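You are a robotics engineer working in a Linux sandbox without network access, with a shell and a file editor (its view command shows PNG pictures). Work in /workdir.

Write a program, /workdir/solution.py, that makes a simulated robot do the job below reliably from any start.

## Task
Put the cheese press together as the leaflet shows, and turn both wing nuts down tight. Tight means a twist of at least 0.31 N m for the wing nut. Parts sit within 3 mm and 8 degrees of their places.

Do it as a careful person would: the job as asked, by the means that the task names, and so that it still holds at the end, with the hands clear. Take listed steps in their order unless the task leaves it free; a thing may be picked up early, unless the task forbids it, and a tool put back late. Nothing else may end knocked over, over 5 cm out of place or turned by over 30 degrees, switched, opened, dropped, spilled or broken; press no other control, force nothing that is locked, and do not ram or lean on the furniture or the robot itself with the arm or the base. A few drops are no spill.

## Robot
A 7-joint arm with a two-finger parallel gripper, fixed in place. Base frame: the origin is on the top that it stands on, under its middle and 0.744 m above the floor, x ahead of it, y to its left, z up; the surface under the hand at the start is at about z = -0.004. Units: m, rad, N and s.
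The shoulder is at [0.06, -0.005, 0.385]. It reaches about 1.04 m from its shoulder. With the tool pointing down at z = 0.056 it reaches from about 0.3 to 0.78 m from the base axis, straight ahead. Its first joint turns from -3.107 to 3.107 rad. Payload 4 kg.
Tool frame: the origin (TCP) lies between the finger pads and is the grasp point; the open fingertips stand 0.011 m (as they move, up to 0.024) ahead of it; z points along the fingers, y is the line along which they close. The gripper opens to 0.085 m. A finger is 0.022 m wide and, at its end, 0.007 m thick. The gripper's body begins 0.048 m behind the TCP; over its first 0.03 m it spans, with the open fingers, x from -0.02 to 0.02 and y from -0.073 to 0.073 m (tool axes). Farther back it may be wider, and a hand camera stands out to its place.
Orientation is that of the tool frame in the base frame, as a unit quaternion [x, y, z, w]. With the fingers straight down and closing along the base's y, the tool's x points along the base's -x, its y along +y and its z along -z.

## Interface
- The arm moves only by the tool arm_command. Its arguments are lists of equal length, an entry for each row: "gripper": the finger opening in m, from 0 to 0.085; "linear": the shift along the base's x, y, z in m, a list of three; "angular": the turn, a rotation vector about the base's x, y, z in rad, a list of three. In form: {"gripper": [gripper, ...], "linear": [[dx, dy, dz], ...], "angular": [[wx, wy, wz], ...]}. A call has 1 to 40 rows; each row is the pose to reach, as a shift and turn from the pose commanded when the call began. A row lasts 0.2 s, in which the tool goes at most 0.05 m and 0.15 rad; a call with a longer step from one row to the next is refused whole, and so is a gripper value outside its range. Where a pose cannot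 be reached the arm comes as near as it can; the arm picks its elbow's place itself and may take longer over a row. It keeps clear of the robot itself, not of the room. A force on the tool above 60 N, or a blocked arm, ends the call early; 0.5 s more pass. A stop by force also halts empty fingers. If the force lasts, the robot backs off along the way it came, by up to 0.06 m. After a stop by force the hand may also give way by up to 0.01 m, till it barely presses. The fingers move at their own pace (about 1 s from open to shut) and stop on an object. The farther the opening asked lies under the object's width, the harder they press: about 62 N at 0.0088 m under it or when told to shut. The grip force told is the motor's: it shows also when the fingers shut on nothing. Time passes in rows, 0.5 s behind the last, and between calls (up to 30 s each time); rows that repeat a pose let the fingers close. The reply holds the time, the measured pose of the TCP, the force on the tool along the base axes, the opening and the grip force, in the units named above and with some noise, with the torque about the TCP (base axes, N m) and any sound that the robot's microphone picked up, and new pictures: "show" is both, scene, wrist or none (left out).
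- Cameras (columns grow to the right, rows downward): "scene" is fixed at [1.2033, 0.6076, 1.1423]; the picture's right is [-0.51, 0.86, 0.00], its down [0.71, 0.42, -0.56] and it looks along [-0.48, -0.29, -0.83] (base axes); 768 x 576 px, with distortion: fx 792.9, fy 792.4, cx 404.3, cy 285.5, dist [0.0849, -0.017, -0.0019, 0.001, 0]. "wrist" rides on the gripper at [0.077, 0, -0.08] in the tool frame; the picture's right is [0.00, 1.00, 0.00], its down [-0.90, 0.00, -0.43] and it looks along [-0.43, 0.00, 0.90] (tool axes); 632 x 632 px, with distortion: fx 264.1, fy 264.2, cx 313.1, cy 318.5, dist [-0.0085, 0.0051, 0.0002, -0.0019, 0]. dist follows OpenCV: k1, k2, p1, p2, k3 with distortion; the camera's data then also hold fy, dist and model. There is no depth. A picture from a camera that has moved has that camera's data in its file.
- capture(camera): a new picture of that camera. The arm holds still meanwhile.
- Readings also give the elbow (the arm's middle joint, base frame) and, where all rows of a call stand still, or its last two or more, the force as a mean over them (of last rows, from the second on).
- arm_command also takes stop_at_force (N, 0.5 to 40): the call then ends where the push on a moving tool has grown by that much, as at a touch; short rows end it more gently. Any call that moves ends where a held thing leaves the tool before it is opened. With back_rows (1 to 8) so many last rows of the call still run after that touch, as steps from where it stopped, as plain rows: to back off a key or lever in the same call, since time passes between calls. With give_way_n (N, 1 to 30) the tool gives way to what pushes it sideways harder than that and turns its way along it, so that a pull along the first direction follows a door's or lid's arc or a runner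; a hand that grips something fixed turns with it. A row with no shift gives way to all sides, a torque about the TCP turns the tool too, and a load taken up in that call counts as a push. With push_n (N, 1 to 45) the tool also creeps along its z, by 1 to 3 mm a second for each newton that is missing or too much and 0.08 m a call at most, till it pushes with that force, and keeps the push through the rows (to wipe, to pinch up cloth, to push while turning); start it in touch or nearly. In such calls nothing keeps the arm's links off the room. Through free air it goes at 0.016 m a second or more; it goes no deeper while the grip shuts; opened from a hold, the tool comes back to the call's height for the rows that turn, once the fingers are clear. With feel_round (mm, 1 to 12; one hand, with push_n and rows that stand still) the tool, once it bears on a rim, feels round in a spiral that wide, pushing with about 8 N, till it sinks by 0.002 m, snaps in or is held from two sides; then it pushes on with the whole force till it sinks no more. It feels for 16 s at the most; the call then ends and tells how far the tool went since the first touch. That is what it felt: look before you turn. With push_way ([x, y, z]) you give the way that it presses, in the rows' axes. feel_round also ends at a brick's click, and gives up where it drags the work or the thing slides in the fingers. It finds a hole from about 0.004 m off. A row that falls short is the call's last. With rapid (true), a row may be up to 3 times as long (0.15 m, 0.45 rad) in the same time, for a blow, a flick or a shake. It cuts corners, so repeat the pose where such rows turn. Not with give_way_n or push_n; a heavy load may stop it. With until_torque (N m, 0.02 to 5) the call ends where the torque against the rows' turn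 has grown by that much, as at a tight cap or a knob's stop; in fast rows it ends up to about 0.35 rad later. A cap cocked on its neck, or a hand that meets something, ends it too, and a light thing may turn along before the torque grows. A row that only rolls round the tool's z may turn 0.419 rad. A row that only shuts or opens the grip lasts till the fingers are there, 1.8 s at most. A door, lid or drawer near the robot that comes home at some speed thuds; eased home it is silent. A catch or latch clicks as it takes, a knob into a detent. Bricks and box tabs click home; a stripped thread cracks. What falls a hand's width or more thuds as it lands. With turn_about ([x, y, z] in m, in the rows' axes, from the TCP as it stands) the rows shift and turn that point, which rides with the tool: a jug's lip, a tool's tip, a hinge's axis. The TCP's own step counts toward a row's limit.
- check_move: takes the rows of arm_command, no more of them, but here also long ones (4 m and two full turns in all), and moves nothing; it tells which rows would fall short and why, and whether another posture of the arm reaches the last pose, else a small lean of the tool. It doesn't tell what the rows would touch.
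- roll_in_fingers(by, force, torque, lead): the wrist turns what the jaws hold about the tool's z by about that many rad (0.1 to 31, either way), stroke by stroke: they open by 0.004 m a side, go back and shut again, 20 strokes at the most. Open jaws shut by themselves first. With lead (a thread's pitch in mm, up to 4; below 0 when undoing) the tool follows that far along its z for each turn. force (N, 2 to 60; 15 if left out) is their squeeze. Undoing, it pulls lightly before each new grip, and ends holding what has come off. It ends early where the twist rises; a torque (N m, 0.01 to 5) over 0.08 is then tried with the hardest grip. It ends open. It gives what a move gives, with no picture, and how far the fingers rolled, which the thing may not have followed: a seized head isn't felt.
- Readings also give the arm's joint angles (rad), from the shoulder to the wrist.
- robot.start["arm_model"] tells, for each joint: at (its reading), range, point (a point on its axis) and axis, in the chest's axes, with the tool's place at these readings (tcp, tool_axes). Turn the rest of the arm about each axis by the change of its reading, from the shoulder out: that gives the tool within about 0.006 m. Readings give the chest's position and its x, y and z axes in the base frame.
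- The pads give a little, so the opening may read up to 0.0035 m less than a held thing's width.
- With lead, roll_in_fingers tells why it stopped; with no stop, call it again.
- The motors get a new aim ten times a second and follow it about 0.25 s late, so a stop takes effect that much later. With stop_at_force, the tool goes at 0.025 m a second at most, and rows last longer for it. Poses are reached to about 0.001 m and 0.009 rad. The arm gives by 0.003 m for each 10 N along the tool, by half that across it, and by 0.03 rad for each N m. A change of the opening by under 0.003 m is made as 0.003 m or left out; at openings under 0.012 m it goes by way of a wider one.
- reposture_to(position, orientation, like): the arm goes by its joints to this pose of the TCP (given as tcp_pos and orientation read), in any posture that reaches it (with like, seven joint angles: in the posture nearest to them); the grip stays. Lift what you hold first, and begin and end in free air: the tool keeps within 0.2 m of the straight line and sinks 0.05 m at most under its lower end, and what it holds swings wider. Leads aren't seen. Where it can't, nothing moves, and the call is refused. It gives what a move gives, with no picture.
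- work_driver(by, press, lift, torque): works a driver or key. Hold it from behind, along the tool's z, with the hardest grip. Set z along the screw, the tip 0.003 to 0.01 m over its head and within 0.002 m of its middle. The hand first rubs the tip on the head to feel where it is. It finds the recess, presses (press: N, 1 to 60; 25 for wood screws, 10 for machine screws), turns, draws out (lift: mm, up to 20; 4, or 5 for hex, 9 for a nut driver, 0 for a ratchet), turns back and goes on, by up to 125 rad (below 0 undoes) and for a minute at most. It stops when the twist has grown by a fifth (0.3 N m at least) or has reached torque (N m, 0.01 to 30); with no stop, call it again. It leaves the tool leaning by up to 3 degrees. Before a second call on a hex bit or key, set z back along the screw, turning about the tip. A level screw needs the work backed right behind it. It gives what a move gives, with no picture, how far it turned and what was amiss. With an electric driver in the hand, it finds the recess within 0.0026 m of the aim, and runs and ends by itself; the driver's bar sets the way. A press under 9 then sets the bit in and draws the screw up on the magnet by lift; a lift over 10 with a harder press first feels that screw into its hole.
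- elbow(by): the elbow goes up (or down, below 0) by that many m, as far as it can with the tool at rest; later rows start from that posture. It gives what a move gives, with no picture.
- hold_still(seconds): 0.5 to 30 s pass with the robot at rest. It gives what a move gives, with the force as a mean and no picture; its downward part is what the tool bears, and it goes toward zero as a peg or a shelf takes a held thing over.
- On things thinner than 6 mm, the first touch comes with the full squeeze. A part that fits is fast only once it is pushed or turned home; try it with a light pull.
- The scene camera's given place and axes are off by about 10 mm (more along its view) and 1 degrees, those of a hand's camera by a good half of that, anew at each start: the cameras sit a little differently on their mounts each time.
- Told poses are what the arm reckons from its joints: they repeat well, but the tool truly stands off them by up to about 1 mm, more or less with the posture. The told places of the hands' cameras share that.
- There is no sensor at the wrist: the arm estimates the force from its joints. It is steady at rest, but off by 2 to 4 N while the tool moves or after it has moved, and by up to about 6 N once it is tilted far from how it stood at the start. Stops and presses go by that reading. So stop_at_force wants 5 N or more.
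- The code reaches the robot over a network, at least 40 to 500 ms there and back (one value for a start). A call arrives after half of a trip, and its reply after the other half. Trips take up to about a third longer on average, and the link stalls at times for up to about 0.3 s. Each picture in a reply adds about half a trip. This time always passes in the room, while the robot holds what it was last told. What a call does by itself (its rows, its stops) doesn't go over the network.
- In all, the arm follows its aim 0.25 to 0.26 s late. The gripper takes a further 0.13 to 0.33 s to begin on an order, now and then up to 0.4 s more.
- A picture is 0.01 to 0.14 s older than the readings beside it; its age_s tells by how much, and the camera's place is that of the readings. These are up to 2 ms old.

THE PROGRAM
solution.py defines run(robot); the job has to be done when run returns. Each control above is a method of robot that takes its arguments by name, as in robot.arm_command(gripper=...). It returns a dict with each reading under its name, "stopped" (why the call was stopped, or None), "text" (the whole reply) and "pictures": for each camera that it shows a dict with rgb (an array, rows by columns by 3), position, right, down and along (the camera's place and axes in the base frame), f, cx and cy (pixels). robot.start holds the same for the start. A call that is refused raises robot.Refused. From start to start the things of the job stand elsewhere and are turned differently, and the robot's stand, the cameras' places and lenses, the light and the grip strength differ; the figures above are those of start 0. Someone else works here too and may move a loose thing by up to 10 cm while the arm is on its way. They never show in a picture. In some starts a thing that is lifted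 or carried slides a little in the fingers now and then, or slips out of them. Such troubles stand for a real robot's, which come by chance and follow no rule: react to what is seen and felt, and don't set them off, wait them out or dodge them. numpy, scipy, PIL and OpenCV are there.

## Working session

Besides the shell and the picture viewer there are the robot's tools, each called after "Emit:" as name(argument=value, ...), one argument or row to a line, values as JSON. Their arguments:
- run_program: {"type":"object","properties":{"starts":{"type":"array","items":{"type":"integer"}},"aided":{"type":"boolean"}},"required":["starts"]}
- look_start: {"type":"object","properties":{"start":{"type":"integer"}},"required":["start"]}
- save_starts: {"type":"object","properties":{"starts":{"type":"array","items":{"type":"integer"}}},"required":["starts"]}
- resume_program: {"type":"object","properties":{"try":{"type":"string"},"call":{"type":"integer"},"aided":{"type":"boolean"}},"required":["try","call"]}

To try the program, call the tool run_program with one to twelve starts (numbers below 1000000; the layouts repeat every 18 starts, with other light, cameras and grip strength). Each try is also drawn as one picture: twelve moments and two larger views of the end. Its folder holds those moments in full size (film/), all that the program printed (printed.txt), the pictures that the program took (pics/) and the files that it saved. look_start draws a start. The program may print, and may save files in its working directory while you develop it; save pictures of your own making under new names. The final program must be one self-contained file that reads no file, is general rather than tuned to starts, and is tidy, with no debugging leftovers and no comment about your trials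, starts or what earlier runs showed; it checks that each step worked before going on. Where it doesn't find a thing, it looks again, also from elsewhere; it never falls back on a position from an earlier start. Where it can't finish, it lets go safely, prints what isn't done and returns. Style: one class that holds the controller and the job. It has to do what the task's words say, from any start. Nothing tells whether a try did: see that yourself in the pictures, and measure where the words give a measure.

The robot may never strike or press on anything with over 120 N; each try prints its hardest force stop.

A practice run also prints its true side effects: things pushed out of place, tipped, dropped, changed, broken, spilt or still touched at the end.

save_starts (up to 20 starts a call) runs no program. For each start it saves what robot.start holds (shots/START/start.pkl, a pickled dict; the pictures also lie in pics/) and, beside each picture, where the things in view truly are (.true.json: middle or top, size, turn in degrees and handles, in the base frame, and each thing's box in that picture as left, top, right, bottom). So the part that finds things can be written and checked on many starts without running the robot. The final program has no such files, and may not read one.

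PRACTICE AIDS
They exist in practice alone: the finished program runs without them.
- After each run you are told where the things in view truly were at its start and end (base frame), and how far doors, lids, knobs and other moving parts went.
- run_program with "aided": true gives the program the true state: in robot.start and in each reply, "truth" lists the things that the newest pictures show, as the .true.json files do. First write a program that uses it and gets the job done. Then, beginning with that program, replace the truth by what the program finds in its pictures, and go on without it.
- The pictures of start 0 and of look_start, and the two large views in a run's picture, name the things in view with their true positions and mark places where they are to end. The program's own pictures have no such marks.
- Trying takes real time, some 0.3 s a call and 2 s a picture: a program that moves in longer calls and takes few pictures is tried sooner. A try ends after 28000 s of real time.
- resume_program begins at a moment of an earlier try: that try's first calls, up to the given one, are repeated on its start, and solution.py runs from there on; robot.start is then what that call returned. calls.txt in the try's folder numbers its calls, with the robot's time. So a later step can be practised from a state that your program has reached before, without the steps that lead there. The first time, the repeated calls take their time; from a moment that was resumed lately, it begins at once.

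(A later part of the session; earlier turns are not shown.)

```bash
cd /workdir && cat src/10_geom.py src/20_shapes.py src/30_vision.py
```

```text
import itertools
from types import SimpleNamespace as Record

import cv2
import numpy as np
from scipy.optimize import least_squares
from scipy.spatial.transform import Rotation

MM = 0.001
X, Y, Z = np.eye(3)


# ---------------------------------------------------------------------------------------------
# Small geometry helpers
# ---------------------------------------------------------------------------------------------

def norm(v):
    return np.linalg.norm(v, axis=-1)


def unit(v):
    v = np.asarray(v, float)
    return v / np.maximum(norm(v), 1e-12)[..., None]


def wrap(angle):
    return (angle + np.pi) % (2 * np.pi) - np.pi


def rot(vector):
    return Rotation.from_rotvec(vector).as_matrix()


def rotvec(matrix):
    return Rotation.from_matrix(matrix).as_rotvec()


def heading(angle):
    return np.array([np.cos(angle), np.sin(angle), 0.0])


def bearing(v):
    return np.arctan2(v[..., 1], v[..., 0])


def at_height(p, z):
    return np.array([p[0], p[1], z])


def flat(v):
    return v * np.array([1.0, 1.0, 0.0])


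def pointing_down(yaw):
    """Tool axes with the fingers straight down and the hand camera on the side of yaw."""
    return rot(Z * yaw) @ np.diag([1.0, -1.0, -1.0])


def tilt_of(axes):
    return np.arccos(np.clip(axes[..., 2, 2], -1, 1))


# ---------------------------------------------------------------------------------------------
# The parts' shapes, in mm at unit scale, with the origin in the middle of the underside.
# A shape is a table of edge samples: point, tangent, the normals of the two faces that meet
# there, and a radius, which is not zero where the edge is the outline of a round side.
# ---------------------------------------------------------------------------------------------

ROD_SPAN = 89.8
ROD_TOP = 200.4
ROD_RADIUS = 4.5
PLATE = (237.0, 142.0, 33.0)
PAN_FLOOR = 3.8
WING = [(9.3, 2.8), (20.7, 8.8), (22.0, 17.0), (20.6, 21.8), (14.0, 22.7), (12.3, 21.0), (8.2, 12.0)]


def edge_rows(points, tangents, face_a, face_b, radius=0.0):
    n = len(points)
    columns = [np.broadcast_to(c, (n, 3)) for c in (points, tangents, face_a, face_b)]
    return np.column_stack(columns + [np.broadcast_to(radius, n)])


def ring(radius, z, seen='above', x=0.0):
    """A level circle; seen names the faces that meet in it."""
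    angles = np.linspace(0, 2 * np.pi, int(np.clip(radius * 2.4, 20, 72)), endpoint=False)
    out = np.column_stack([np.cos(angles), np.sin(angles), 0 * angles])
    faces = {'above': (Z, out), 'below': (-Z, out), 'top': (Z, Z), 'bottom': (-Z, -Z),
             'outside': (out, out), 'behind': (-out, -out)}[seen]
    return edge_rows(out * radius + [x, 0, z], np.cross(Z, out), *faces)


def flank(radius_low, z_low, radius_high, z_high, x=0.0, spacing=3.0):
    """The two outlines of a round side."""
    t = np.linspace(0.08, 0.92, max(3, int((z_high - z_low) / spacing)))
    points = np.outer(z_low + t * (z_high - z_low), Z) + x * X
    radius = radius_low + t * (radius_high - radius_low)
    return np.vstack([edge_rows(points, Z, Z, Z, sign * radius) for sign in (1, -1)])


def segment(a, b, face_a, face_b, spacing):
    a, b = np.array(a, float), np.array(b, float)
    n = max(1, round(norm(b - a) / spacing))
    return edge_rows(a + np.outer((np.arange(n) + 0.5) / n, b - a), unit(b - a), face_a, face_b)


def slab(length, width, height, corner, spacing):
    rows = []
    for out, along, reach, half in ((X, Y, length, width), (Y, X, width, length)):
        for side in (out, -out):
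            a, b = (side * reach / 2 + along * k * (half / 2 - corner) for k in (-1, 1))
            step = min(spacing, half / 9)
            rows += [segment(a + Z * height, b + Z * height, Z, side, step),
                     segment(a, b, -Z, side, 2 * step)]
    return np.vstack(rows)


def wings():
    rows = []
    for side, face in itertools.product((1, -1), (Y, -Y)):
        corners = [np.array([side * x, 0, z]) + 1.7 * face for x, z in WING]
        for a, b in zip(corners, corners[1:]):
            rim = unit(np.cross(Y, b - a)) * side
            rows.append(segment(a, b, face, rim, 2.2))
    return np.vstack(rows)


def rods():
    return np.vstack([part for x in (-ROD_SPAN, ROD_SPAN) for part in (
        ring(ROD_RADIUS - 0.45, ROD_TOP, x=x),
        flank(ROD_RADIUS, ROD_TOP - 20, ROD_RADIUS, ROD_TOP - 1, x, 2.0),
        flank(ROD_RADIUS, 45, ROD_RADIUS, ROD_TOP - 20, x, 9.0))])


def holes(height):
    return [ring(5.4, height, x=x) for x in (-ROD_SPAN, ROD_SPAN)]


def kind(edges, radius, height, length=0.0, seat=0.0, entry=ROD_TOP, ledge=None, rests=(0, 90)):
    """radius: half the width; length: for long parts; seat: its underside's height in the press;
    entry: the height from which it is guided there; ledge: the lowest at which it can be caught;
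    rests: the tilts at which it may lie about."""
    return Record(edges=np.vstack(edges), radius=radius, height=height, length=length, seat=seat,
                  entry=entry, ledge=ledge or entry, rests=np.radians(rests))


KINDS = {
    'stand': kind([slab(*PLATE, 8, 8), ring(61.5, PLATE[2]), rods()], PLATE[1] / 2, PLATE[2], PLATE[0]),
    'pan': kind([ring(60.5, 19.0), ring(58.2, 19.0), ring(50.3, 8.8), ring(60.5, 0.5, 'outside')],
                60.5, 19.3, seat=29.5, entry=33.0, rests=(0,)),
    'mould': kind([ring(47.3, 68.4), ring(45.0, 68.4), ring(47.3, 1.0, 'outside'),
                   flank(47.3, 2, 47.3, 66, spacing=5)], 47.3, 68.4, seat=33.3, entry=38.3),
    'follower': kind([ring(43.6, 7.8), ring(43.6, 0.2, 'bottom'), ring(12.0, 50.3), ring(14.2, 47.3, 'outside'),
                      flank(14.2, 10, 14.2, 47)], 43.6, 50.3, seat=37.3, entry=101.7, rests=(0, 126.5)),
    'pusher': kind([ring(21.8, 75.3), ring(6.3, 84.5), ring(21.8, 1.0, 'outside'),
                    flank(21.8, 2, 21.8, 74, spacing=4)], 21.8, 84.5, seat=45.5, entry=87.6),
    'pressure bar': kind([slab(218, 32.3, 17.3, 4, 6), ring(8.3, 17.4), *holes(17.4)],
                         16.15, 17.3, 218, seat=120.8, ledge=129),
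    'top bar': kind([slab(210, 24.6, 9.4, 4, 6), *holes(9.4)], 12.3, 9.4, 210, seat=176.3),
    'spring': kind([ring(8.7, 35.0, 'behind'), ring(8.7, 3.2, 'outside'), flank(8.6, 2, 8.6, 36, spacing=1.2)],
                   8.8, 38.2, seat=138.1),
    'nut': kind([ring(8.0, 12.0), ring(4.8, 12.0, 'top'), flank(9.4, 0, 8.0, 12), wings(),
                 ring(9.4, 0.2, 'below'), ring(4.8, 0.2, 'bottom')],
                9.5, 22.7, 44, seat=194.2, rests=(0, 96.7, 119)),
    'collar': kind([ring(11.3, 8.3), ring(5.3, 8.3), ring(11.2, 0.3, 'below'), ring(5.3, 0.3, 'bottom')],
                   11.3, 8.5, seat=185.7),
}


def make_part(name, p, axes, scale):
    return Record(name=name, p=np.array(p, float), R=np.array(axes, float), scale=scale, score=0.0, askew=False)


def posed(part, p, axes=None):
    return make_part(part.name, p, part.R if axes is None else axes, part.scale)


def outline(part):
    """Points on the part's edges, from its origin in its own axes (m)."""
    edges = KINDS[part.name].edges
    return edges[edges[:, 12] == 0, :3] * part.scale * MM


def points_of(part):
    return part.p + outline(part) @ part.R.T


def bottom_of(part):
    return part.p[2] if is_upright(part) else points_of(part)[:, 2].min()


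def resting(name, tilt, floor, scale):
    """A part at x = y = 0 that rests on the floor, tilted about its x."""
    part = make_part(name, Z * floor, rot(X * tilt), scale)
    if tilt:
        part.p[2] -= (outline(part) @ part.R[2]).min()
    return part


def middle_of(part):
    return part.p + part.R[:, 2] * KINDS[part.name].height * part.scale * MM / 2


def is_upright(part):
    return tilt_of(part.R) < 0.5


def is_bar(part):
    return part.name.endswith('bar')


def has_heading(part):
    """Whether a turn about the vertical shows."""
    return KINDS[part.name].length > 0 or not is_upright(part)

# ---------------------------------------------------------------------------------------------
# Pictures from the hand camera
# ---------------------------------------------------------------------------------------------

def fingertip(opening):
    """How far the fingertips stand ahead of the TCP; they swing on a parallelogram."""
    return np.sqrt(0.0568 ** 2 - (opening / 2 - 0.00544) ** 2) - 0.0325


def told_pose(picture):
    axes = np.array([picture['right'], picture['down'], picture['along']], float).T
    return np.array(picture['position'], float), Rotation.from_matrix(axes).as_matrix()


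def make_view(picture, tool, opening, mount):
    """An undistorted picture with its camera; tool is the TCP's (position, axes)."""
    matrix = np.array([[picture['f'], 0, picture['cx']],
                       [0, picture.get('fy', picture['f']), picture['cy']], [0, 0, 1.0]])
    rgb = picture['rgb']
    maps = cv2.initUndistortRectifyMap(matrix, np.array(picture.get('dist', [0.0] * 5), float), None,
                                       matrix, rgb.shape[1::-1], cv2.CV_32FC1)
    rgb = cv2.remap(rgb, *maps, cv2.INTER_CUBIC, borderMode=cv2.BORDER_REPLICATE)
    view = Record(rgb=rgb, K=matrix, told=told_pose(picture), tool=tool, opening=opening)
    remount(view, mount)
    return view


def mounted(told, mount):
    """The camera's pose: the told one, corrected by a shift and a turn in its own axes."""
    return told[0] + told[1] @ mount[:3], told[1] @ rot(mount[3:])


def remount(view, mount):
    view.p, view.R = mounted(view.told, mount)
    view.free = beside_gripper(view)
    view.cache, view.screens = {}, []


def beside_gripper(view):
    """Mask of the pixels that the gripper doesn't cover."""
    p, axes = view.tool
    half, tip = view.opening / 2, fingertip(view.opening)
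    pad = [(0.0115, half - 0.0007, tip + 0.0007), (0.0115, half + 0.009, tip + 0.0007),
           (0.0115, half - 0.0007, tip - 0.04), (0.0115, half + 0.016, tip - 0.04)]
    links = [(0.02, half + 0.002, tip - 0.037), (0.02, half + 0.03, tip - 0.037),
             (0.02, 0.076, tip - 0.075), (0.02, 0.004, -0.06), (0.02, 0.076, -0.09)]
    body = [(0.032, 0.04, -0.047), (0.032, -0.04, -0.047), (0.04, 0.04, -0.1), (0.04, -0.04, -0.1)]
    mask = np.zeros(view.rgb.shape[:2], np.uint8)
    mask[3:-3, 3:-3] = 1
    for corners, side in itertools.product((pad, links, body), (1, -1)):
        points = np.vstack([np.array(corners) * [front, side, 1] for front in (1, -1)])
        hull = cv2.convexHull(project(view, p + points @ axes.T).round().astype(np.int32))
        cv2.fillConvexPoly(mask, hull, 0)
    return cv2.erode(mask, np.ones((3, 3), np.uint8))


def hide(view, points):
    """Takes what the points enclose out of the view's usable pixels."""
    ahead = points[(points - view.p) @ view.R[:, 2] > 0.005]
    if len(ahead):
        hull = cv2.convexHull(project(view, ahead).round().astype(np.int32))
        cv2.fillConvexPoly(view.free, hull, 0)
        cv2.polylines(view.free, [hull], True, 0, 7)


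def project(view, points):
    c = (points - view.p) @ view.R
    return c[..., :2] / np.maximum(c[..., 2:], 0.005) * view.K.diagonal()[:2] + view.K[:2, 2]


def sample(image, uv):
    """Bilinear samples at a 2-d array of pixel positions."""
    uv = uv.astype(np.float32)
    return cv2.remap(image, uv[..., 0], uv[..., 1], cv2.INTER_LINEAR)


def tones(view, channel):
    """The picture in which edges are sought: its colours, or just how red it is."""
    if channel not in view.cache:
        image = np.sqrt(view.rgb.astype(np.float32) * 255)
        if channel == 'red':
            r, g, _ = cv2.split(cv2.GaussianBlur(view.rgb.astype(np.float32), (0, 0), 0.7))
            image = np.clip((r - g) / (r + g + 10), 0.06, 0.38) * 420
            image = cv2.morphologyEx(image, cv2.MORPH_CLOSE, cv2.getStructuringElement(cv2.MORPH_ELLIPSE, (5, 5)))
        view.cache[channel] = cv2.GaussianBlur(image, (0, 0), 0.7)
    return view.cache[channel]


def gradient_tensor(image):
    gx, gy = (np.atleast_3d(cv2.Scharr(image, -1, *order, scale=1 / 32)) for order in ((1, 0), (0, 1)))
    return cv2.merge([np.einsum('ijk,ijk->ij', a, b) for a, b in ((gx, gx), (gx, gy), (gy, gy))])


def level_warp(view, image, corner, step, size, z, flags=cv2.INTER_LINEAR):
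    """The picture laid on the level plane z: columns run along x, rows along y."""
    plane = np.column_stack([X * step, Y * step, at_height(corner, z) - view.p])
    return cv2.warpPerspective(image, view.K @ view.R.T @ plane, (size, size),
                               flags=flags | cv2.WARP_INVERSE_MAP)


# ---------------------------------------------------------------------------------------------
# Where the hand camera truly sits, from the same marks seen in several pictures
# ---------------------------------------------------------------------------------------------

def landmarks(view):
    """Rays (camera axes) and descriptors of the marks in a picture, found as seen from above."""
    size, step = 800, view.p[2] / view.K[0, 0]
    corner = view.p + flat(view.R[:, 2]) * 0.2 * view.p[2] - step * size / 2
    grey = level_warp(view, cv2.cvtColor(view.rgb, cv2.COLOR_RGB2GRAY), corner, step, size, 0, cv2.INTER_CUBIC)
    mask = level_warp(view, cv2.erode(view.free, np.ones((15, 15), np.uint8)), corner, step, size, 0)
    sift = cv2.SIFT_create(1500, contrastThreshold=0.015, enable_precise_upscale=True)
    keys, descriptors = sift.detectAndCompute(grey, mask)
    spots = np.array([(*key.pt, 0) for key in keys]).reshape(-1, 3) * step + flat(corner)
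    return unit((spots - view.p) @ view.R), descriptors


def matched_rays(views):
    marks = [landmarks(view) for view in views]
    pairs = []
    for (a, (rays_a, marks_a)), (b, (rays_b, marks_b)) in itertools.combinations(zip(views, marks), 2):
        if norm(a.p - b.p) > 0.03 and min(len(rays_a), len(rays_b)) > 10:
            best = [m for m, second in cv2.BFMatcher().knnMatch(marks_a, marks_b, k=2)
                    if m.distance < 0.75 * second.distance]
            if best:
                pairs.append((a, b, rays_a[[m.queryIdx for m in best]], rays_b[[m.trainIdx for m in best]]))
    return pairs


def ray_misses(mount, pairs):
    """By how many pixels the two rays to each mark pass each other."""
    misses = []
    for a, b, rays_a, rays_b in pairs:
        (pa, axes_a), (pb, axes_b) = mounted(a.told, mount), mounted(b.told, mount)
        da, db = rays_a @ axes_a.T, rays_b @ axes_b.T
        na, nb = np.cross(pb - pa, da), np.cross(pb - pa, db)
        misses.append(a.K[0, 0] * np.sum(na * db, 1) / np.hypot(norm(na), norm(nb)))
    return np.concatenate(misses)


def solve_mount(pairs):
    mount = np.zeros(6)
    for tolerance in (5, 1.5, 0.4):
        mount = least_squares(ray_misses, mount, args=(pairs,), loss='cauchy', f_scale=tolerance,
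                              x_scale=0.01).x
    return mount


def triangulated(pairs):
    points = []
    for a, b, rays_a, rays_b in pairs:
        da, db = rays_a @ a.R.T, rays_b @ b.R.T
        across = np.cross(da, db)
        sine = np.maximum(norm(across), 1e-6)
        depth = np.sum(np.cross(b.p - a.p, db) * across, 1) / sine ** 2
        good = (sine > 0.15) & (np.abs(across @ (b.p - a.p)) / sine < 0.002) & (depth > 0.05)
        points.append((a.p + da * depth[:, None])[good])
    return np.vstack(points)


# ---------------------------------------------------------------------------------------------
# Finding a shape in pictures and fitting its pose
# ---------------------------------------------------------------------------------------------

def channel_of(name):
    return 'red' if name == 'spring' else 'colour'


def visible_edges(part, eye):
    """Points and tangents (base frame) of the part's edges that face a camera at eye."""
    edges, size = KINDS[part.name].edges, part.scale * MM
    sight = (eye - part.p) @ part.R / size - edges[:, :3]
    radius = edges[:, 12:]
    span = np.maximum(norm(sight[:, :2])[:, None], 1e-6)
    toward, sine = sight * [1, 1, 0] / span, np.clip(radius / span, -1, 1)
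    points = edges[:, :3] + radius * (toward * sine + np.cross(Z, toward) * np.sqrt(1 - sine ** 2))
    facing = np.maximum(np.sum(edges[:, 6:9] * sight, 1), np.sum(edges[:, 9:12] * sight, 1)) > 0
    shown = np.where(radius[:, 0] == 0, facing, np.abs(sine[:, 0]) < 0.7)
    return part.p + points[shown] @ part.R.T * size, edges[shown, 3:6] @ part.R.T


def slope_across(image, uv, normal, tangent, reach):
    """By how much the picture changes more along the normals than along the tangents, each half pixel."""
    line = uv[:, None] + normal[:, None] * np.arange(-reach - 1, reach + 1.25, 0.5)[:, None]
    left, middle, right = (np.atleast_3d(sample(image, line + side * tangent[:, None])) for side in (-1, 0, 1))
    level, along = (3 * left + 10 * middle + 3 * right) / 16, (right - left)[:, 2:-2] / 2
    across = (level[:, 4:] - level[:, :-4]) / 2
    return np.sqrt(np.maximum(np.sum(across ** 2 - along ** 2, 2), 0))


def edge_offsets(view, part, reach):
    """For each visible edge sample: its point, its normal in the picture, and the offset and
    strength (0 to 1) of the likeliest picture edge within reach pixels along that normal."""
    points, tangents = visible_edges(part, view.p)
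    uv = project(view, points)
    shown = sample(view.free, uv[None])[0] > 0 if len(uv) else np.zeros(0, bool)
    for body in view.screens:
        shown[shown] = distance(body, np.linspace(points[shown], view.p, 60)[1:]).min(0) > 0.001
    if not shown.any():
        return None
    points, uv = points[shown], uv[shown]
    tangent = unit(project(view, points + 1e-4 * tangents[shown]) - uv)
    normal = tangent[:, ::-1] * [-1, 1]
    steps = np.arange(-reach - 0.5, reach + 0.75, 0.5)
    slope = slope_across(tones(view, channel_of(part.name)), uv, normal, tangent, reach + 0.5)
    before, here, after = slope[:, :-2], slope[:, 1:-1], slope[:, 2:]
    strength = here / (here + 5) * (here >= before) * (here > after)
    rows = np.arange(len(uv))
    best = np.argmax(strength * np.exp(-(steps[1:-1] / reach) ** 2), 1)
    curve = np.minimum((before + after - 2 * here)[rows, best], -1e-6)
    offset = steps[1:-1][best] + np.clip(0.25 * (before - after)[rows, best] / curve, -0.25, 0.25)
    return points, normal, offset, strength[rows, best]


def fit(part, views, freedom, reaches=(4, 3, 2, 2, 1.5, 1.5)):
    """A copy of the part, moved onto the edges in the pictures.  Each row of freedom is a
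    motion that it may make: shift (3), turn about its origin (3) and change of scale (1)."""
    part = Record(**vars(part))
    freedom = np.array(freedom, float).reshape(-1, 7)
    for reach in reaches:
        slopes, misses = [], []
        for view in views:
            found = edge_offsets(view, part, reach)
            if found is None:
                continue
            points, normal, offset, strength = found
            uv, arm = project(view, points), points - part.p
            pull = np.column_stack([np.sum((project(view, points + 1e-5 * axis) - uv) * normal, 1) * 1e5
                                    for axis in (X, Y, Z)])
            weight = strength / np.sqrt(1 + (2.5 * offset / reach) ** 2)
            slopes.append(np.column_stack([pull, np.cross(arm, pull), np.sum(pull * arm, 1)]) * weight[:, None])
            misses.append(offset * weight)
        if not slopes:
            break
        slope = np.vstack(slopes) @ freedom.T
        damping = np.diag(freedom ** 2 @ ([1 / 0.003 ** 2] * 3 + [1 / 0.1 ** 2] * 3 + [1 / 0.02 ** 2]))
        move = np.linalg.solve(slope.T @ slope + damping, slope.T @ np.concatenate(misses)) @ freedom
        part.p, part.R, part.scale = part.p + move[:3], rot(move[3:6]) @ part.R, part.scale * (1 + move[6])
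    part.score = support(part, views)
    return part


def support(part, views):
    """How well the pictures bear out the part's edges, from 0 to 1."""
    found = [f for f in (edge_offsets(view, part, 1.5) for view in views) if f is not None]
    if sum(len(f[2]) for f in found) < 12:
        return 0.0
    return float(np.mean(np.concatenate([f[3] * np.exp(-(f[2] / 1.2) ** 2) for f in found])))


SHIFT_X, SHIFT_Y, SHIFT_Z, TURN_X, TURN_Y, TURN_Z, GROW = np.eye(7)
ON_TABLE = [SHIFT_X, SHIFT_Y, TURN_Z]


def make_map(views, centre, half, step):
    return Record(views=views, corner=flat(centre) - [half, half, 0], step=step,
                  size=int(2 * half / step) + 1, levels={})


def edge_level(chart, z, channel):
    """Level edges at height z on which the pictures agree: the double-angle direction, by strength."""
    if (z, channel) not in chart.levels:
        total, seen = 0, 0
        for view in chart.views:
            blur = 0.45 * chart.step * view.K[0, 0] / max(view.p[2] - z, 0.05)
            image = cv2.GaussianBlur(tones(view, channel), (0, 0), blur)
            where = (chart.corner, chart.step, chart.size, z)
            xx, xy, yy = cv2.split(gradient_tensor(level_warp(view, image, *where)))
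            shown = cv2.erode(level_warp(view, view.free, *where, cv2.INTER_NEAREST), np.ones((3, 3), np.uint8))
            cells = np.arange(chart.size, dtype=np.float32) * chart.step
            away = (cells + chart.corner[0] - view.p[0]) ** 2 + ((cells + chart.corner[1] - view.p[1]) ** 2)[:, None]
            weight = (shown / (1 + away / (view.p[2] - z) ** 2) ** 2).astype(np.float32)
            total = total + np.array([yy - xx, -2 * xy]) * (weight / (xx + yy + 30))
            seen = seen + weight
        chart.levels[z, channel] = total / (seen + 0.15)
    return chart.levels[z, channel]


def candidates(chart, model, turns, count):
    """The places and turns (about z) at which the model, kept at its height, fits the chart best."""
    points, tangents = visible_edges(model, model.p + Z * 5 + X * 0.001)
    keep = (np.abs(tangents[:, 2]) < 0.7) & (points[:, 2] - model.p[2] < 0.1)
    every = max(1, keep.sum() // 70)
    points, tangents = points[keep][::every], tangents[keep][::every]
    heights = [round(z / 0.004) * 0.004 for z in points[:, 2]]
    rim = int(norm(points[:, :2] - model.p[:2]).max() / chart.step) + 2
    levels = {z: np.pad(edge_level(chart, z, channel_of(model.name)), ((0, 0), (rim, rim), (rim, rim)))
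              for z in set(heights)}
    n = chart.size
    best, best_turn = np.full((n, n), -np.inf, np.float32), np.zeros((n, n))
    for turn in turns:
        cells = np.round((points - model.p) @ rot(Z * turn).T / chart.step).astype(int) + rim
        angles = 2 * (np.arctan2(tangents[:, 1], tangents[:, 0]) + turn)
        score = np.zeros((n, n), np.float32)
        for (i, j, _), z, angle in zip(cells, heights, angles):
            for layer, share in zip(levels[z], (np.cos(angle), np.sin(angle))):
                cv2.scaleAdd(layer[j:j + n, i:i + n], share, score, score)
        best_turn[score > best] = turn
        np.maximum(best, score, out=best)
    apart = 2 * int(0.008 / chart.step) + 1
    rows, columns = np.nonzero((best == cv2.dilate(best, np.ones((apart, apart), np.uint8))) & (best > 0))
    order = np.argsort(-best[rows, columns])[:count]
    return [make_part(model.name, at_height(chart.corner + np.array([i, j, 0]) * chart.step, model.p[2]),
                      rot(Z * best_turn[j, i]) @ model.R, model.scale)
            for j, i in zip(rows[order], columns[order])]
```

```bash
cd /workdir && cat src/40_space.py src/47_grips.py
```

```text
# ---------------------------------------------------------------------------------------------
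# Room and reach
# ---------------------------------------------------------------------------------------------

SHOULDER = np.array([0.06, 0.0, 0.385])
UPPER_ARM, FOREARM, HAND = 0.421, 0.314, 0.309
REACH = (0.25, 0.724)           # the wrist's distance from the shoulder
ROLL_RANGE = 2.7                # the hand's roll either way from "camera facing outward"
WRIST_BEND = 1.8


def solid(p, axes, half=(0.0, 0.0), radius=0.0, z=(0.0, 0.0), wall=None):
    """An upright prism in its own axes: a rectangle grown by radius, or just a wall along its rim."""
    return Record(p=p, R=axes, half=np.array(half), radius=radius, z=z, wall=wall)


def top_of(body):
    return body.p[2] + body.z[1]


def top_face(body):
    """Points all over a block's upper face."""
    grid = itertools.product(np.linspace(-1, 1, 21), repeat=2)
    return body.p + np.array([(*(body.half * spot), body.z[1]) for spot in grid]) @ body.R.T


def solids_of(part):
    spec, k = KINDS[part.name], part.scale * MM

    def post(radius, low, high, x=0.0, wall=None):
        return solid(part.p + part.R[:, 0] * x * k, part.R, radius=radius * k, z=(low * k, high * k), wall=wall)

    def block(length, width, low, high):
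        return solid(part.p, part.R, (length * k / 2, width * k / 2), z=(low * k, high * k))

    if part.name == 'stand':
        return [block(PLATE[0], PLATE[1], 0, PLATE[2])] + [post(ROD_RADIUS, 0, ROD_TOP, x) for x in (-ROD_SPAN, ROD_SPAN)]
    if part.name in ('pan', 'mould'):
        return [post(spec.radius - 1.15, 0, spec.height, wall=1.15 * k)]
    if part.name == 'follower':
        return [post(spec.radius, 0, 8), post(14.2, 0, spec.height)]
    if part.name == 'pusher':
        return [post(spec.radius, 0, 75.3), post(7.7, 0, spec.height)]
    if part.name == 'nut':
        return [post(spec.radius, 0, 12), block(spec.length, 3.4, 5, spec.height)]
    if spec.length:
        return [block(spec.length, 2 * spec.radius, 0, spec.height)]
    return [post(spec.radius, 0, spec.height)]


def distance(body, points, filled=False):
    """Signed distance of points from a solid."""
    local = (points - body.p) @ body.R
    over = np.abs(local[..., :2]) - body.half
    side = norm(np.maximum(over, 0)) + np.minimum(over.max(-1), 0) - body.radius
    if body.wall and not filled:
        side = np.abs(side) - body.wall
    end = np.maximum(body.z[0] - local[..., 2], local[..., 2] - body.z[1])
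    return np.hypot(np.maximum(side, 0), np.maximum(end, 0)) + np.minimum(np.maximum(side, end), 0)


def hand_spheres(opening):
    """Spheres (x, y, z, radius; tool axes) that fill the fingers, the gripper, its camera and the wrist."""
    half, tip = opening / 2, fingertip(opening)
    finger = [(x, half + r, tip - back, r) for back, r in ((0.0035, 0.0035), (0.01, 0.0038), (0.018, 0.0048),
                                                           (0.027, 0.006), (0.037, 0.007))
              for x in (r - 0.011, 0, 0.011 - r)]
    link = np.linspace((half + 0.016, tip - 0.049, 0.009), (0.052 + 0.11 * opening, -0.07, 0.013), 5)
    finger += [(x, *row) for row in link for x in (-0.007, 0.007)]
    body = [(0, y, -0.068, 0.02) for y in (-0.03, 0, 0.03)] + [(0, 0, -0.1, 0.04), (0, 0, -0.125, 0.042)]
    body += [(0, 0, z, 0.046) for z in np.linspace(-0.15, -HAND, 6)]
    body += [(0.05, 0, -0.115, 0.022)] + [(0.08, y, -0.094, 0.023) for y in (-0.01, 0.01)]
    return np.vstack([finger, np.array(finger) * [1, -1, 1, 1], body])


def clearance(p, axes, spheres, bodies, table):
    """For tool poses, the least room between the solids and the spheres (tool axes) or the forearm."""
    p, axes = p.reshape(-1, 3), axes.reshape(-1, 3, 3)
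    wrist = wrist_of(p, axes)
    forearm = np.linspace(wrist, elbow_of(wrist), 5, axis=1)
    centres = np.concatenate([p[:, None] + spheres[:, :3] @ axes.transpose(0, 2, 1), forearm], 1)
    radii = np.concatenate([spheres[:, 3], np.full(5, 0.06)])
    room = (centres[..., 2] - radii - table)[:, radii > 0.008].min(1)
    for body in bodies:
        near = distance(body, p) < HAND + FOREARM
        room[near] = np.minimum(room[near], (distance(body, centres[near]) - radii).min(1))
    return room


def wrist_of(p, axes):
    return p - HAND * axes[..., 2]


def elbow_of(wrist):
    """The elbow's highest place for a place of the wrist."""
    span = np.clip(norm(wrist - SHOULDER), *REACH)[..., None]
    toward = unit(wrist - SHOULDER)
    along = (UPPER_ARM ** 2 - FOREARM ** 2 + span ** 2) / (2 * span)
    return SHOULDER + toward * along + unit(Z - toward * toward[..., 2:]) * np.sqrt(UPPER_ARM ** 2 - along ** 2)


def roll_of(p, axes):
    """About what the last joint reads at this pose."""
    x, z = axes[..., 0], axes[..., 2]
    camera_side = x + z * x[..., 2:] / (1 - z[..., 2:])
    return wrap(bearing(camera_side) - bearing(wrist_of(p, axes) - SHOULDER))


def wrist_bend(p, axes):
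    """The hand's direction from the forearm: along it, toward the base and to the side."""
    wrist = wrist_of(p, axes)
    along, side = unit(wrist - elbow_of(wrist)), unit(np.cross(Z, wrist - SHOULDER))
    return [np.sum(axes[..., 2] * way, -1) for way in (along, np.cross(side, along), side)]


def reachable(p, axes):
    span = norm(wrist_of(p, axes) - SHOULDER)
    return ((REACH[0] <= span) & (span <= REACH[1]) & (wrist_bend(p, axes)[0] > np.cos(WRIST_BEND))
            & (np.abs(roll_of(p, axes)) <= ROLL_RANGE))


def strain(p, axes):
    """How awkward a pose is for the arm: at the end of its reach or roll, or with the wrist bent back."""
    span = norm(wrist_of(p, axes) - SHOULDER)
    _, inward, aside = wrist_bend(p, axes)
    return (18 * np.maximum(0, np.maximum(span - REACH[1], REACH[0] - span) + 0.03)
            + roll_of(p, axes) ** 2 * (0.05 + 0.15 * tilt_of(-axes) ** 2)
            + np.maximum(0, 0.15 - inward) * (2 + 16 * np.abs(aside)))


def within_reach(p, axes):
    """The place nearest to p, at the same height, that the tool reaches with these axes."""
    offset = wrist_of(p, axes) - SHOULDER
    low, high = (np.sqrt(max(r ** 2 - offset[2] ** 2, 0.04)) for r in REACH)
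    return p + unit(flat(offset)) * (np.clip(norm(offset[:2]), low, high) - norm(offset[:2]))


def line_between(start, end, step=0.04, turn=0.12):
    """Poses from start to end along a straight line, by the shortest turn."""
    shift, vector = end[0] - start[0], rotvec(end[1] @ start[1].T)
    n = max(1, int(np.ceil(max(norm(shift) / step, norm(vector) / turn))))
    return [(start[0] + shift * f, rot(vector * f) @ start[1]) for f in np.arange(1, n + 1) / n]


def swing_between(start, end, roll_now, step=0.035, turn=0.11):
    """Poses from start to end round the robot's base, rolling the way that the last joint allows."""
    a, b = start[0] - flat(SHOULDER), end[0] - flat(SHOULDER)
    sweep = wrap(bearing(b) - bearing(a))
    quaternion = Rotation.from_matrix(end[1] @ start[1].T).as_quat()
    yaw = wrap(2 * np.arctan2(quaternion[2], quaternion[3]))
    yaw += 2 * np.pi * round((roll_of(*end) - roll_now - yaw + sweep) / (2 * np.pi))
    lean = rotvec(end[1] @ start[1].T @ rot(-Z * yaw))
    length = norm(b - a) + abs(sweep) ** 2 * 0.2
    n = max(1, int(np.ceil(max(length / step, (abs(yaw) + norm(lean)) / turn))))
    poses = []
    for f in np.arange(1, n + 1) / n:
        out = norm(a[:2]) + f * (norm(b[:2]) - norm(a[:2]))
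        p = flat(SHOULDER) + heading(bearing(a) + f * sweep) * out + Z * (a[2] + f * (b[2] - a[2]))
        axes = rot(lean * f) @ rot(Z * yaw * f) @ start[1]
        poses.append((within_reach(p, axes), axes))
    return poses


def leaflet_solid(points, table):
    """The standing leaflet and the space behind it, from the marks found on its sloping face."""
    points = points[(points[:, 2] > table + 0.02) & (points[:, 2] < table + 0.32) & (norm(points[:, :2]) < 1.2)]
    if len(points) < 40:
        return None
    random, best = np.random.default_rng(0), np.zeros(len(points), bool)
    for a, b, c in points[random.integers(len(points), size=(600, 3))]:
        normal = unit(np.cross(b - a, c - a))
        on_it = np.abs((points - a) @ normal) < 0.004
        if 0.15 < abs(normal[2]) < 0.85 and on_it.sum() > best.sum():
            best = on_it
    if best.sum() < 30:
        return None
    face = points[best]
    middle = np.median(face, 0)
    face = face[norm(face - middle) < 0.3]
    normal = np.linalg.svd(face - face.mean(0), full_matrices=False)[2][2]
    normal = normal * np.sign(normal[2])
    along = unit(np.cross(Z, normal))
    axes = np.column_stack([along, np.cross(normal, along), normal])
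    left, right = np.percentile((face - middle) @ along, (1, 99))
    low, high = ((z - middle[2]) / axes[2, 1] for z in (table - 0.02, table + 0.275))
    centre = middle + axes @ [(left + right) / 2, (low + high) / 2, np.mean((face - middle) @ normal)]
    return solid(centre, axes, (max((right - left) / 2 + 0.03, 0.22), (high - low) / 2), z=(-0.15, 0.002))



# ---------------------------------------------------------------------------------------------
# Ways to hold a part.  A hold is the tool's pose in the part's axes, with the fingers' openings.
# ---------------------------------------------------------------------------------------------

def grip(width, touch, tips=0.0, out=0.0, play=0.007, squeeze=0.01, access=180):
    """In mm at unit scale: the width held, the height of the touch, that of the fingertips (0: down
    to what the part lies on) and, for a pinched wall, its distance from the axis.  In m: the open
    fingers' play on each side and how far under the width they are told to shut.  In degrees:
    how far off the part's axis the fingers can get at it."""
    return Record(width=width, touch=touch, tips=tips, out=out, play=play, squeeze=squeeze, access=access)


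GRIPS = {
    'pan': grip(2.3, 15, 10.5, out=59.35),
    'mould': grip(2.3, 58, 46, out=46.15, access=50),
    'follower': grip(28.4, 41, 30, access=100),
    'pusher': grip(43.6, 62, 50),
    'pressure bar': grip(32.3, 10),
    'top bar': grip(24.6, 6),
    'spring': grip(17.4, 25, 16, squeeze=0.006),
    'nut': grip(44, 17, 5, play=0.005),
    'collar': grip(22.6, 5.5),
}
WIDE_OPEN = 0.085
RIGHTING_LEAN = np.radians(40)      # how far the hand can lean to its camera's side near the table


def tool_pose(p, axes, hold):
    """The tool's pose, or poses, for a part at p and axes that is held in this way."""
    return p + axes @ hold.p, axes @ hold.R


def part_pose(p, axes, hold):
    """The held part's position and axes for a pose of the tool."""
    part_axes = axes @ hold.R.T
    return p - part_axes @ hold.p, part_axes


def taken_at(hold, part, p, axes):
    """The same grip, with the tool at p and axes."""
    return Record(**{**vars(hold), 'p': (p - part.p) @ part.R, 'R': part.R.T @ axes})


def make_hold(part, spec, floor, touch, axes):
    """The hold in which the pads, with these tool axes, cover the point of touch as well as may be."""
    k = part.scale * MM
    width, low = spec.width * k, not (spec.tips and is_upright(part))
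    spare = 0.0005 if not is_upright(part) or abs(axes[2, 1]) > 0.01 else 0.0015
    lowest = floor + spare if low else part.p[2] + spec.tips * k
    height = touch[2] - lowest - (width / 2 + 0.007) * abs(axes[2, 1])
    margin = min(0.011, 0.5 * max(height, 0.002) / max(abs(axes[2, 0]), 1e-6))
    depth = min((height - margin * abs(axes[2, 0])) / -axes[2, 2], 0.014)
    p = touch + axes[:, 2] * (depth - fingertip(width)) + axes[:, 0] * np.sign(axes[2, 0]) * (0.011 - margin)
    hold = Record(width=width, open=min(width + 2 * spec.play, WIDE_OPEN), shut=max(width - spec.squeeze, 0.0),
                  above_floor=spare if low and depth < 0.014 else None)
    return taken_at(hold, part, p, axes)


def turning_holds(scale):
    """Two holds for a nut on its rod.  A light one on the wing tips, which slips off at the nut's stop,
    and one on the hub, in which the fingers' edges push the wings round."""
    wings, hub = GRIPS['nut'].width * scale * MM, 17.7 * scale * MM
    return [Record(width=width, open=wings + 0.01, shut=width - squeeze,
                   p=Z * (0.005 + fingertip(width)), R=pointing_down(yaw))
            for width, squeeze, yaw in ((wings, 0.005, np.pi / 2), (hub, 0.01, -0.45))]


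def either_way(*values):
    return [0] + [sign * value for value in values for sign in (1, -1)]


def righting_tilt(hold):
    """The tilt that is left when a part in this hold is set down as upright as the hand allows."""
    lean = np.arctan2(hold.R[1, 2], -hold.R[2, 2])
    return np.clip(lean, -RIGHTING_LEAN, RIGHTING_LEAN) - lean


def holds(part, floor):
    """All ways to take the part.  A direct one serves to fit it or, if it lies on its side, to stand
    it up; the others only serve to bring it to a better place."""
    spec, k = GRIPS[part.name], part.scale * MM
    bar, nut, upright = is_bar(part), part.name == 'nut', is_upright(part)
    if part.askew:
        return [Record(**{**vars(hold), 'direct': False, 'above_floor': None})
                for hold in holds(posed(part, part.p, np.eye(3)), part.p[2])]
    if bar and not upright:
        return []
    yaws = np.arange(0, 2 * np.pi, np.pi / 12)
    if has_heading(part):
        yaws = bearing(part.R[:, 0]) + np.array([0, np.pi]) + (0 if bar else np.pi / 2)
    leans = either_way(8, 16, 24, 32, 40, 48) if upright else either_way(15, 30, 50, 58, 65)
    skews = either_way(4, 9, 14) if has_heading(part) else [0]
    shifts = either_way(40, 75) if bar else {spec.out, -spec.out}
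    found = []
    for yaw, lean, skew, shift in itertools.product(yaws, np.radians(leans), np.radians(skews), shifts):
        down = pointing_down(yaw)
        touch = part.p + k * (part.R[:, 2] * spec.touch + down[:, 0 if bar else 1] * shift)
        hold = make_hold(part, spec, floor, touch, down @ rot(Y * lean) @ rot(X * skew))
        hold.direct = not (skew or bar and shift or nut and upright and lean)
        hold.cost = 2 * abs(lean) + 6 * abs(skew) + 0.008 * abs(shift) * bar
        if not upright:
            left = abs(righting_tilt(hold))
            hold.direct &= left < (0.55 if part.name in ('nut', 'follower', 'collar') else 0.05)
            hold.cost = 3 * left if hold.direct else hold.cost
        hold.cost += 0 if hold.direct else 2.5
        if np.degrees(tilt_of(-hold.R)) <= spec.access:
            found.append(hold)
    return found + ([] if upright or part.name not in ('mould', 'spring', 'collar') else holds_by_the_ends(part, floor))


def holds_by_the_ends(part, floor):
    """Further ways to move a round part that lies on its side."""
    shape, found = KINDS[part.name], []
    touch = middle_of(part) + Z * max(shape.radius * part.scale * MM - 0.009, 0)
    for yaw, lean in itertools.product((0, np.pi), np.radians(either_way(15, 30))):
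        axes = pointing_down(bearing(part.R[:, 0]) + yaw) @ rot(Y * lean)
        found.append(make_hold(part, grip(shape.height, 0, squeeze=0.006), floor, touch, axes))
        found[-1].direct, found[-1].cost = False, 4 + 2 * abs(lean)
    return found


def hooks(part, floor, back):
    """Tool poses and an opening with which the fingers' edges stand just behind the part, on that side."""
    points, across = outline(part) @ part.R.T, np.cross(Z, back)
    top = part.p[2] + points[:, 2].max()
    z = np.clip(top - 0.007, floor + 0.0025, top if is_bar(part) else floor + 0.01)
    edge = at_height(part.p + back * (points @ back).max() + across * np.dot(middle_of(part) - part.p, across), z)
    poses = []
    for lean, flip in itertools.product(np.radians((0, 15, 30, 40, 48, 55)), (0, np.pi)):
        leaning = rot(-across * lean)
        axes = leaning @ pointing_down(bearing(back) + flip)
        poses.append((edge + back * ((top - z) * np.tan(lean) + 0.006) + leaning @ back * 0.011, axes))
    opening = min(0.5 * np.ptp(points @ across), 0.06)
    tips, axes = map(np.array, zip(*poses))
    return tips - axes[..., 2] * fingertip(opening), axes, opening
```

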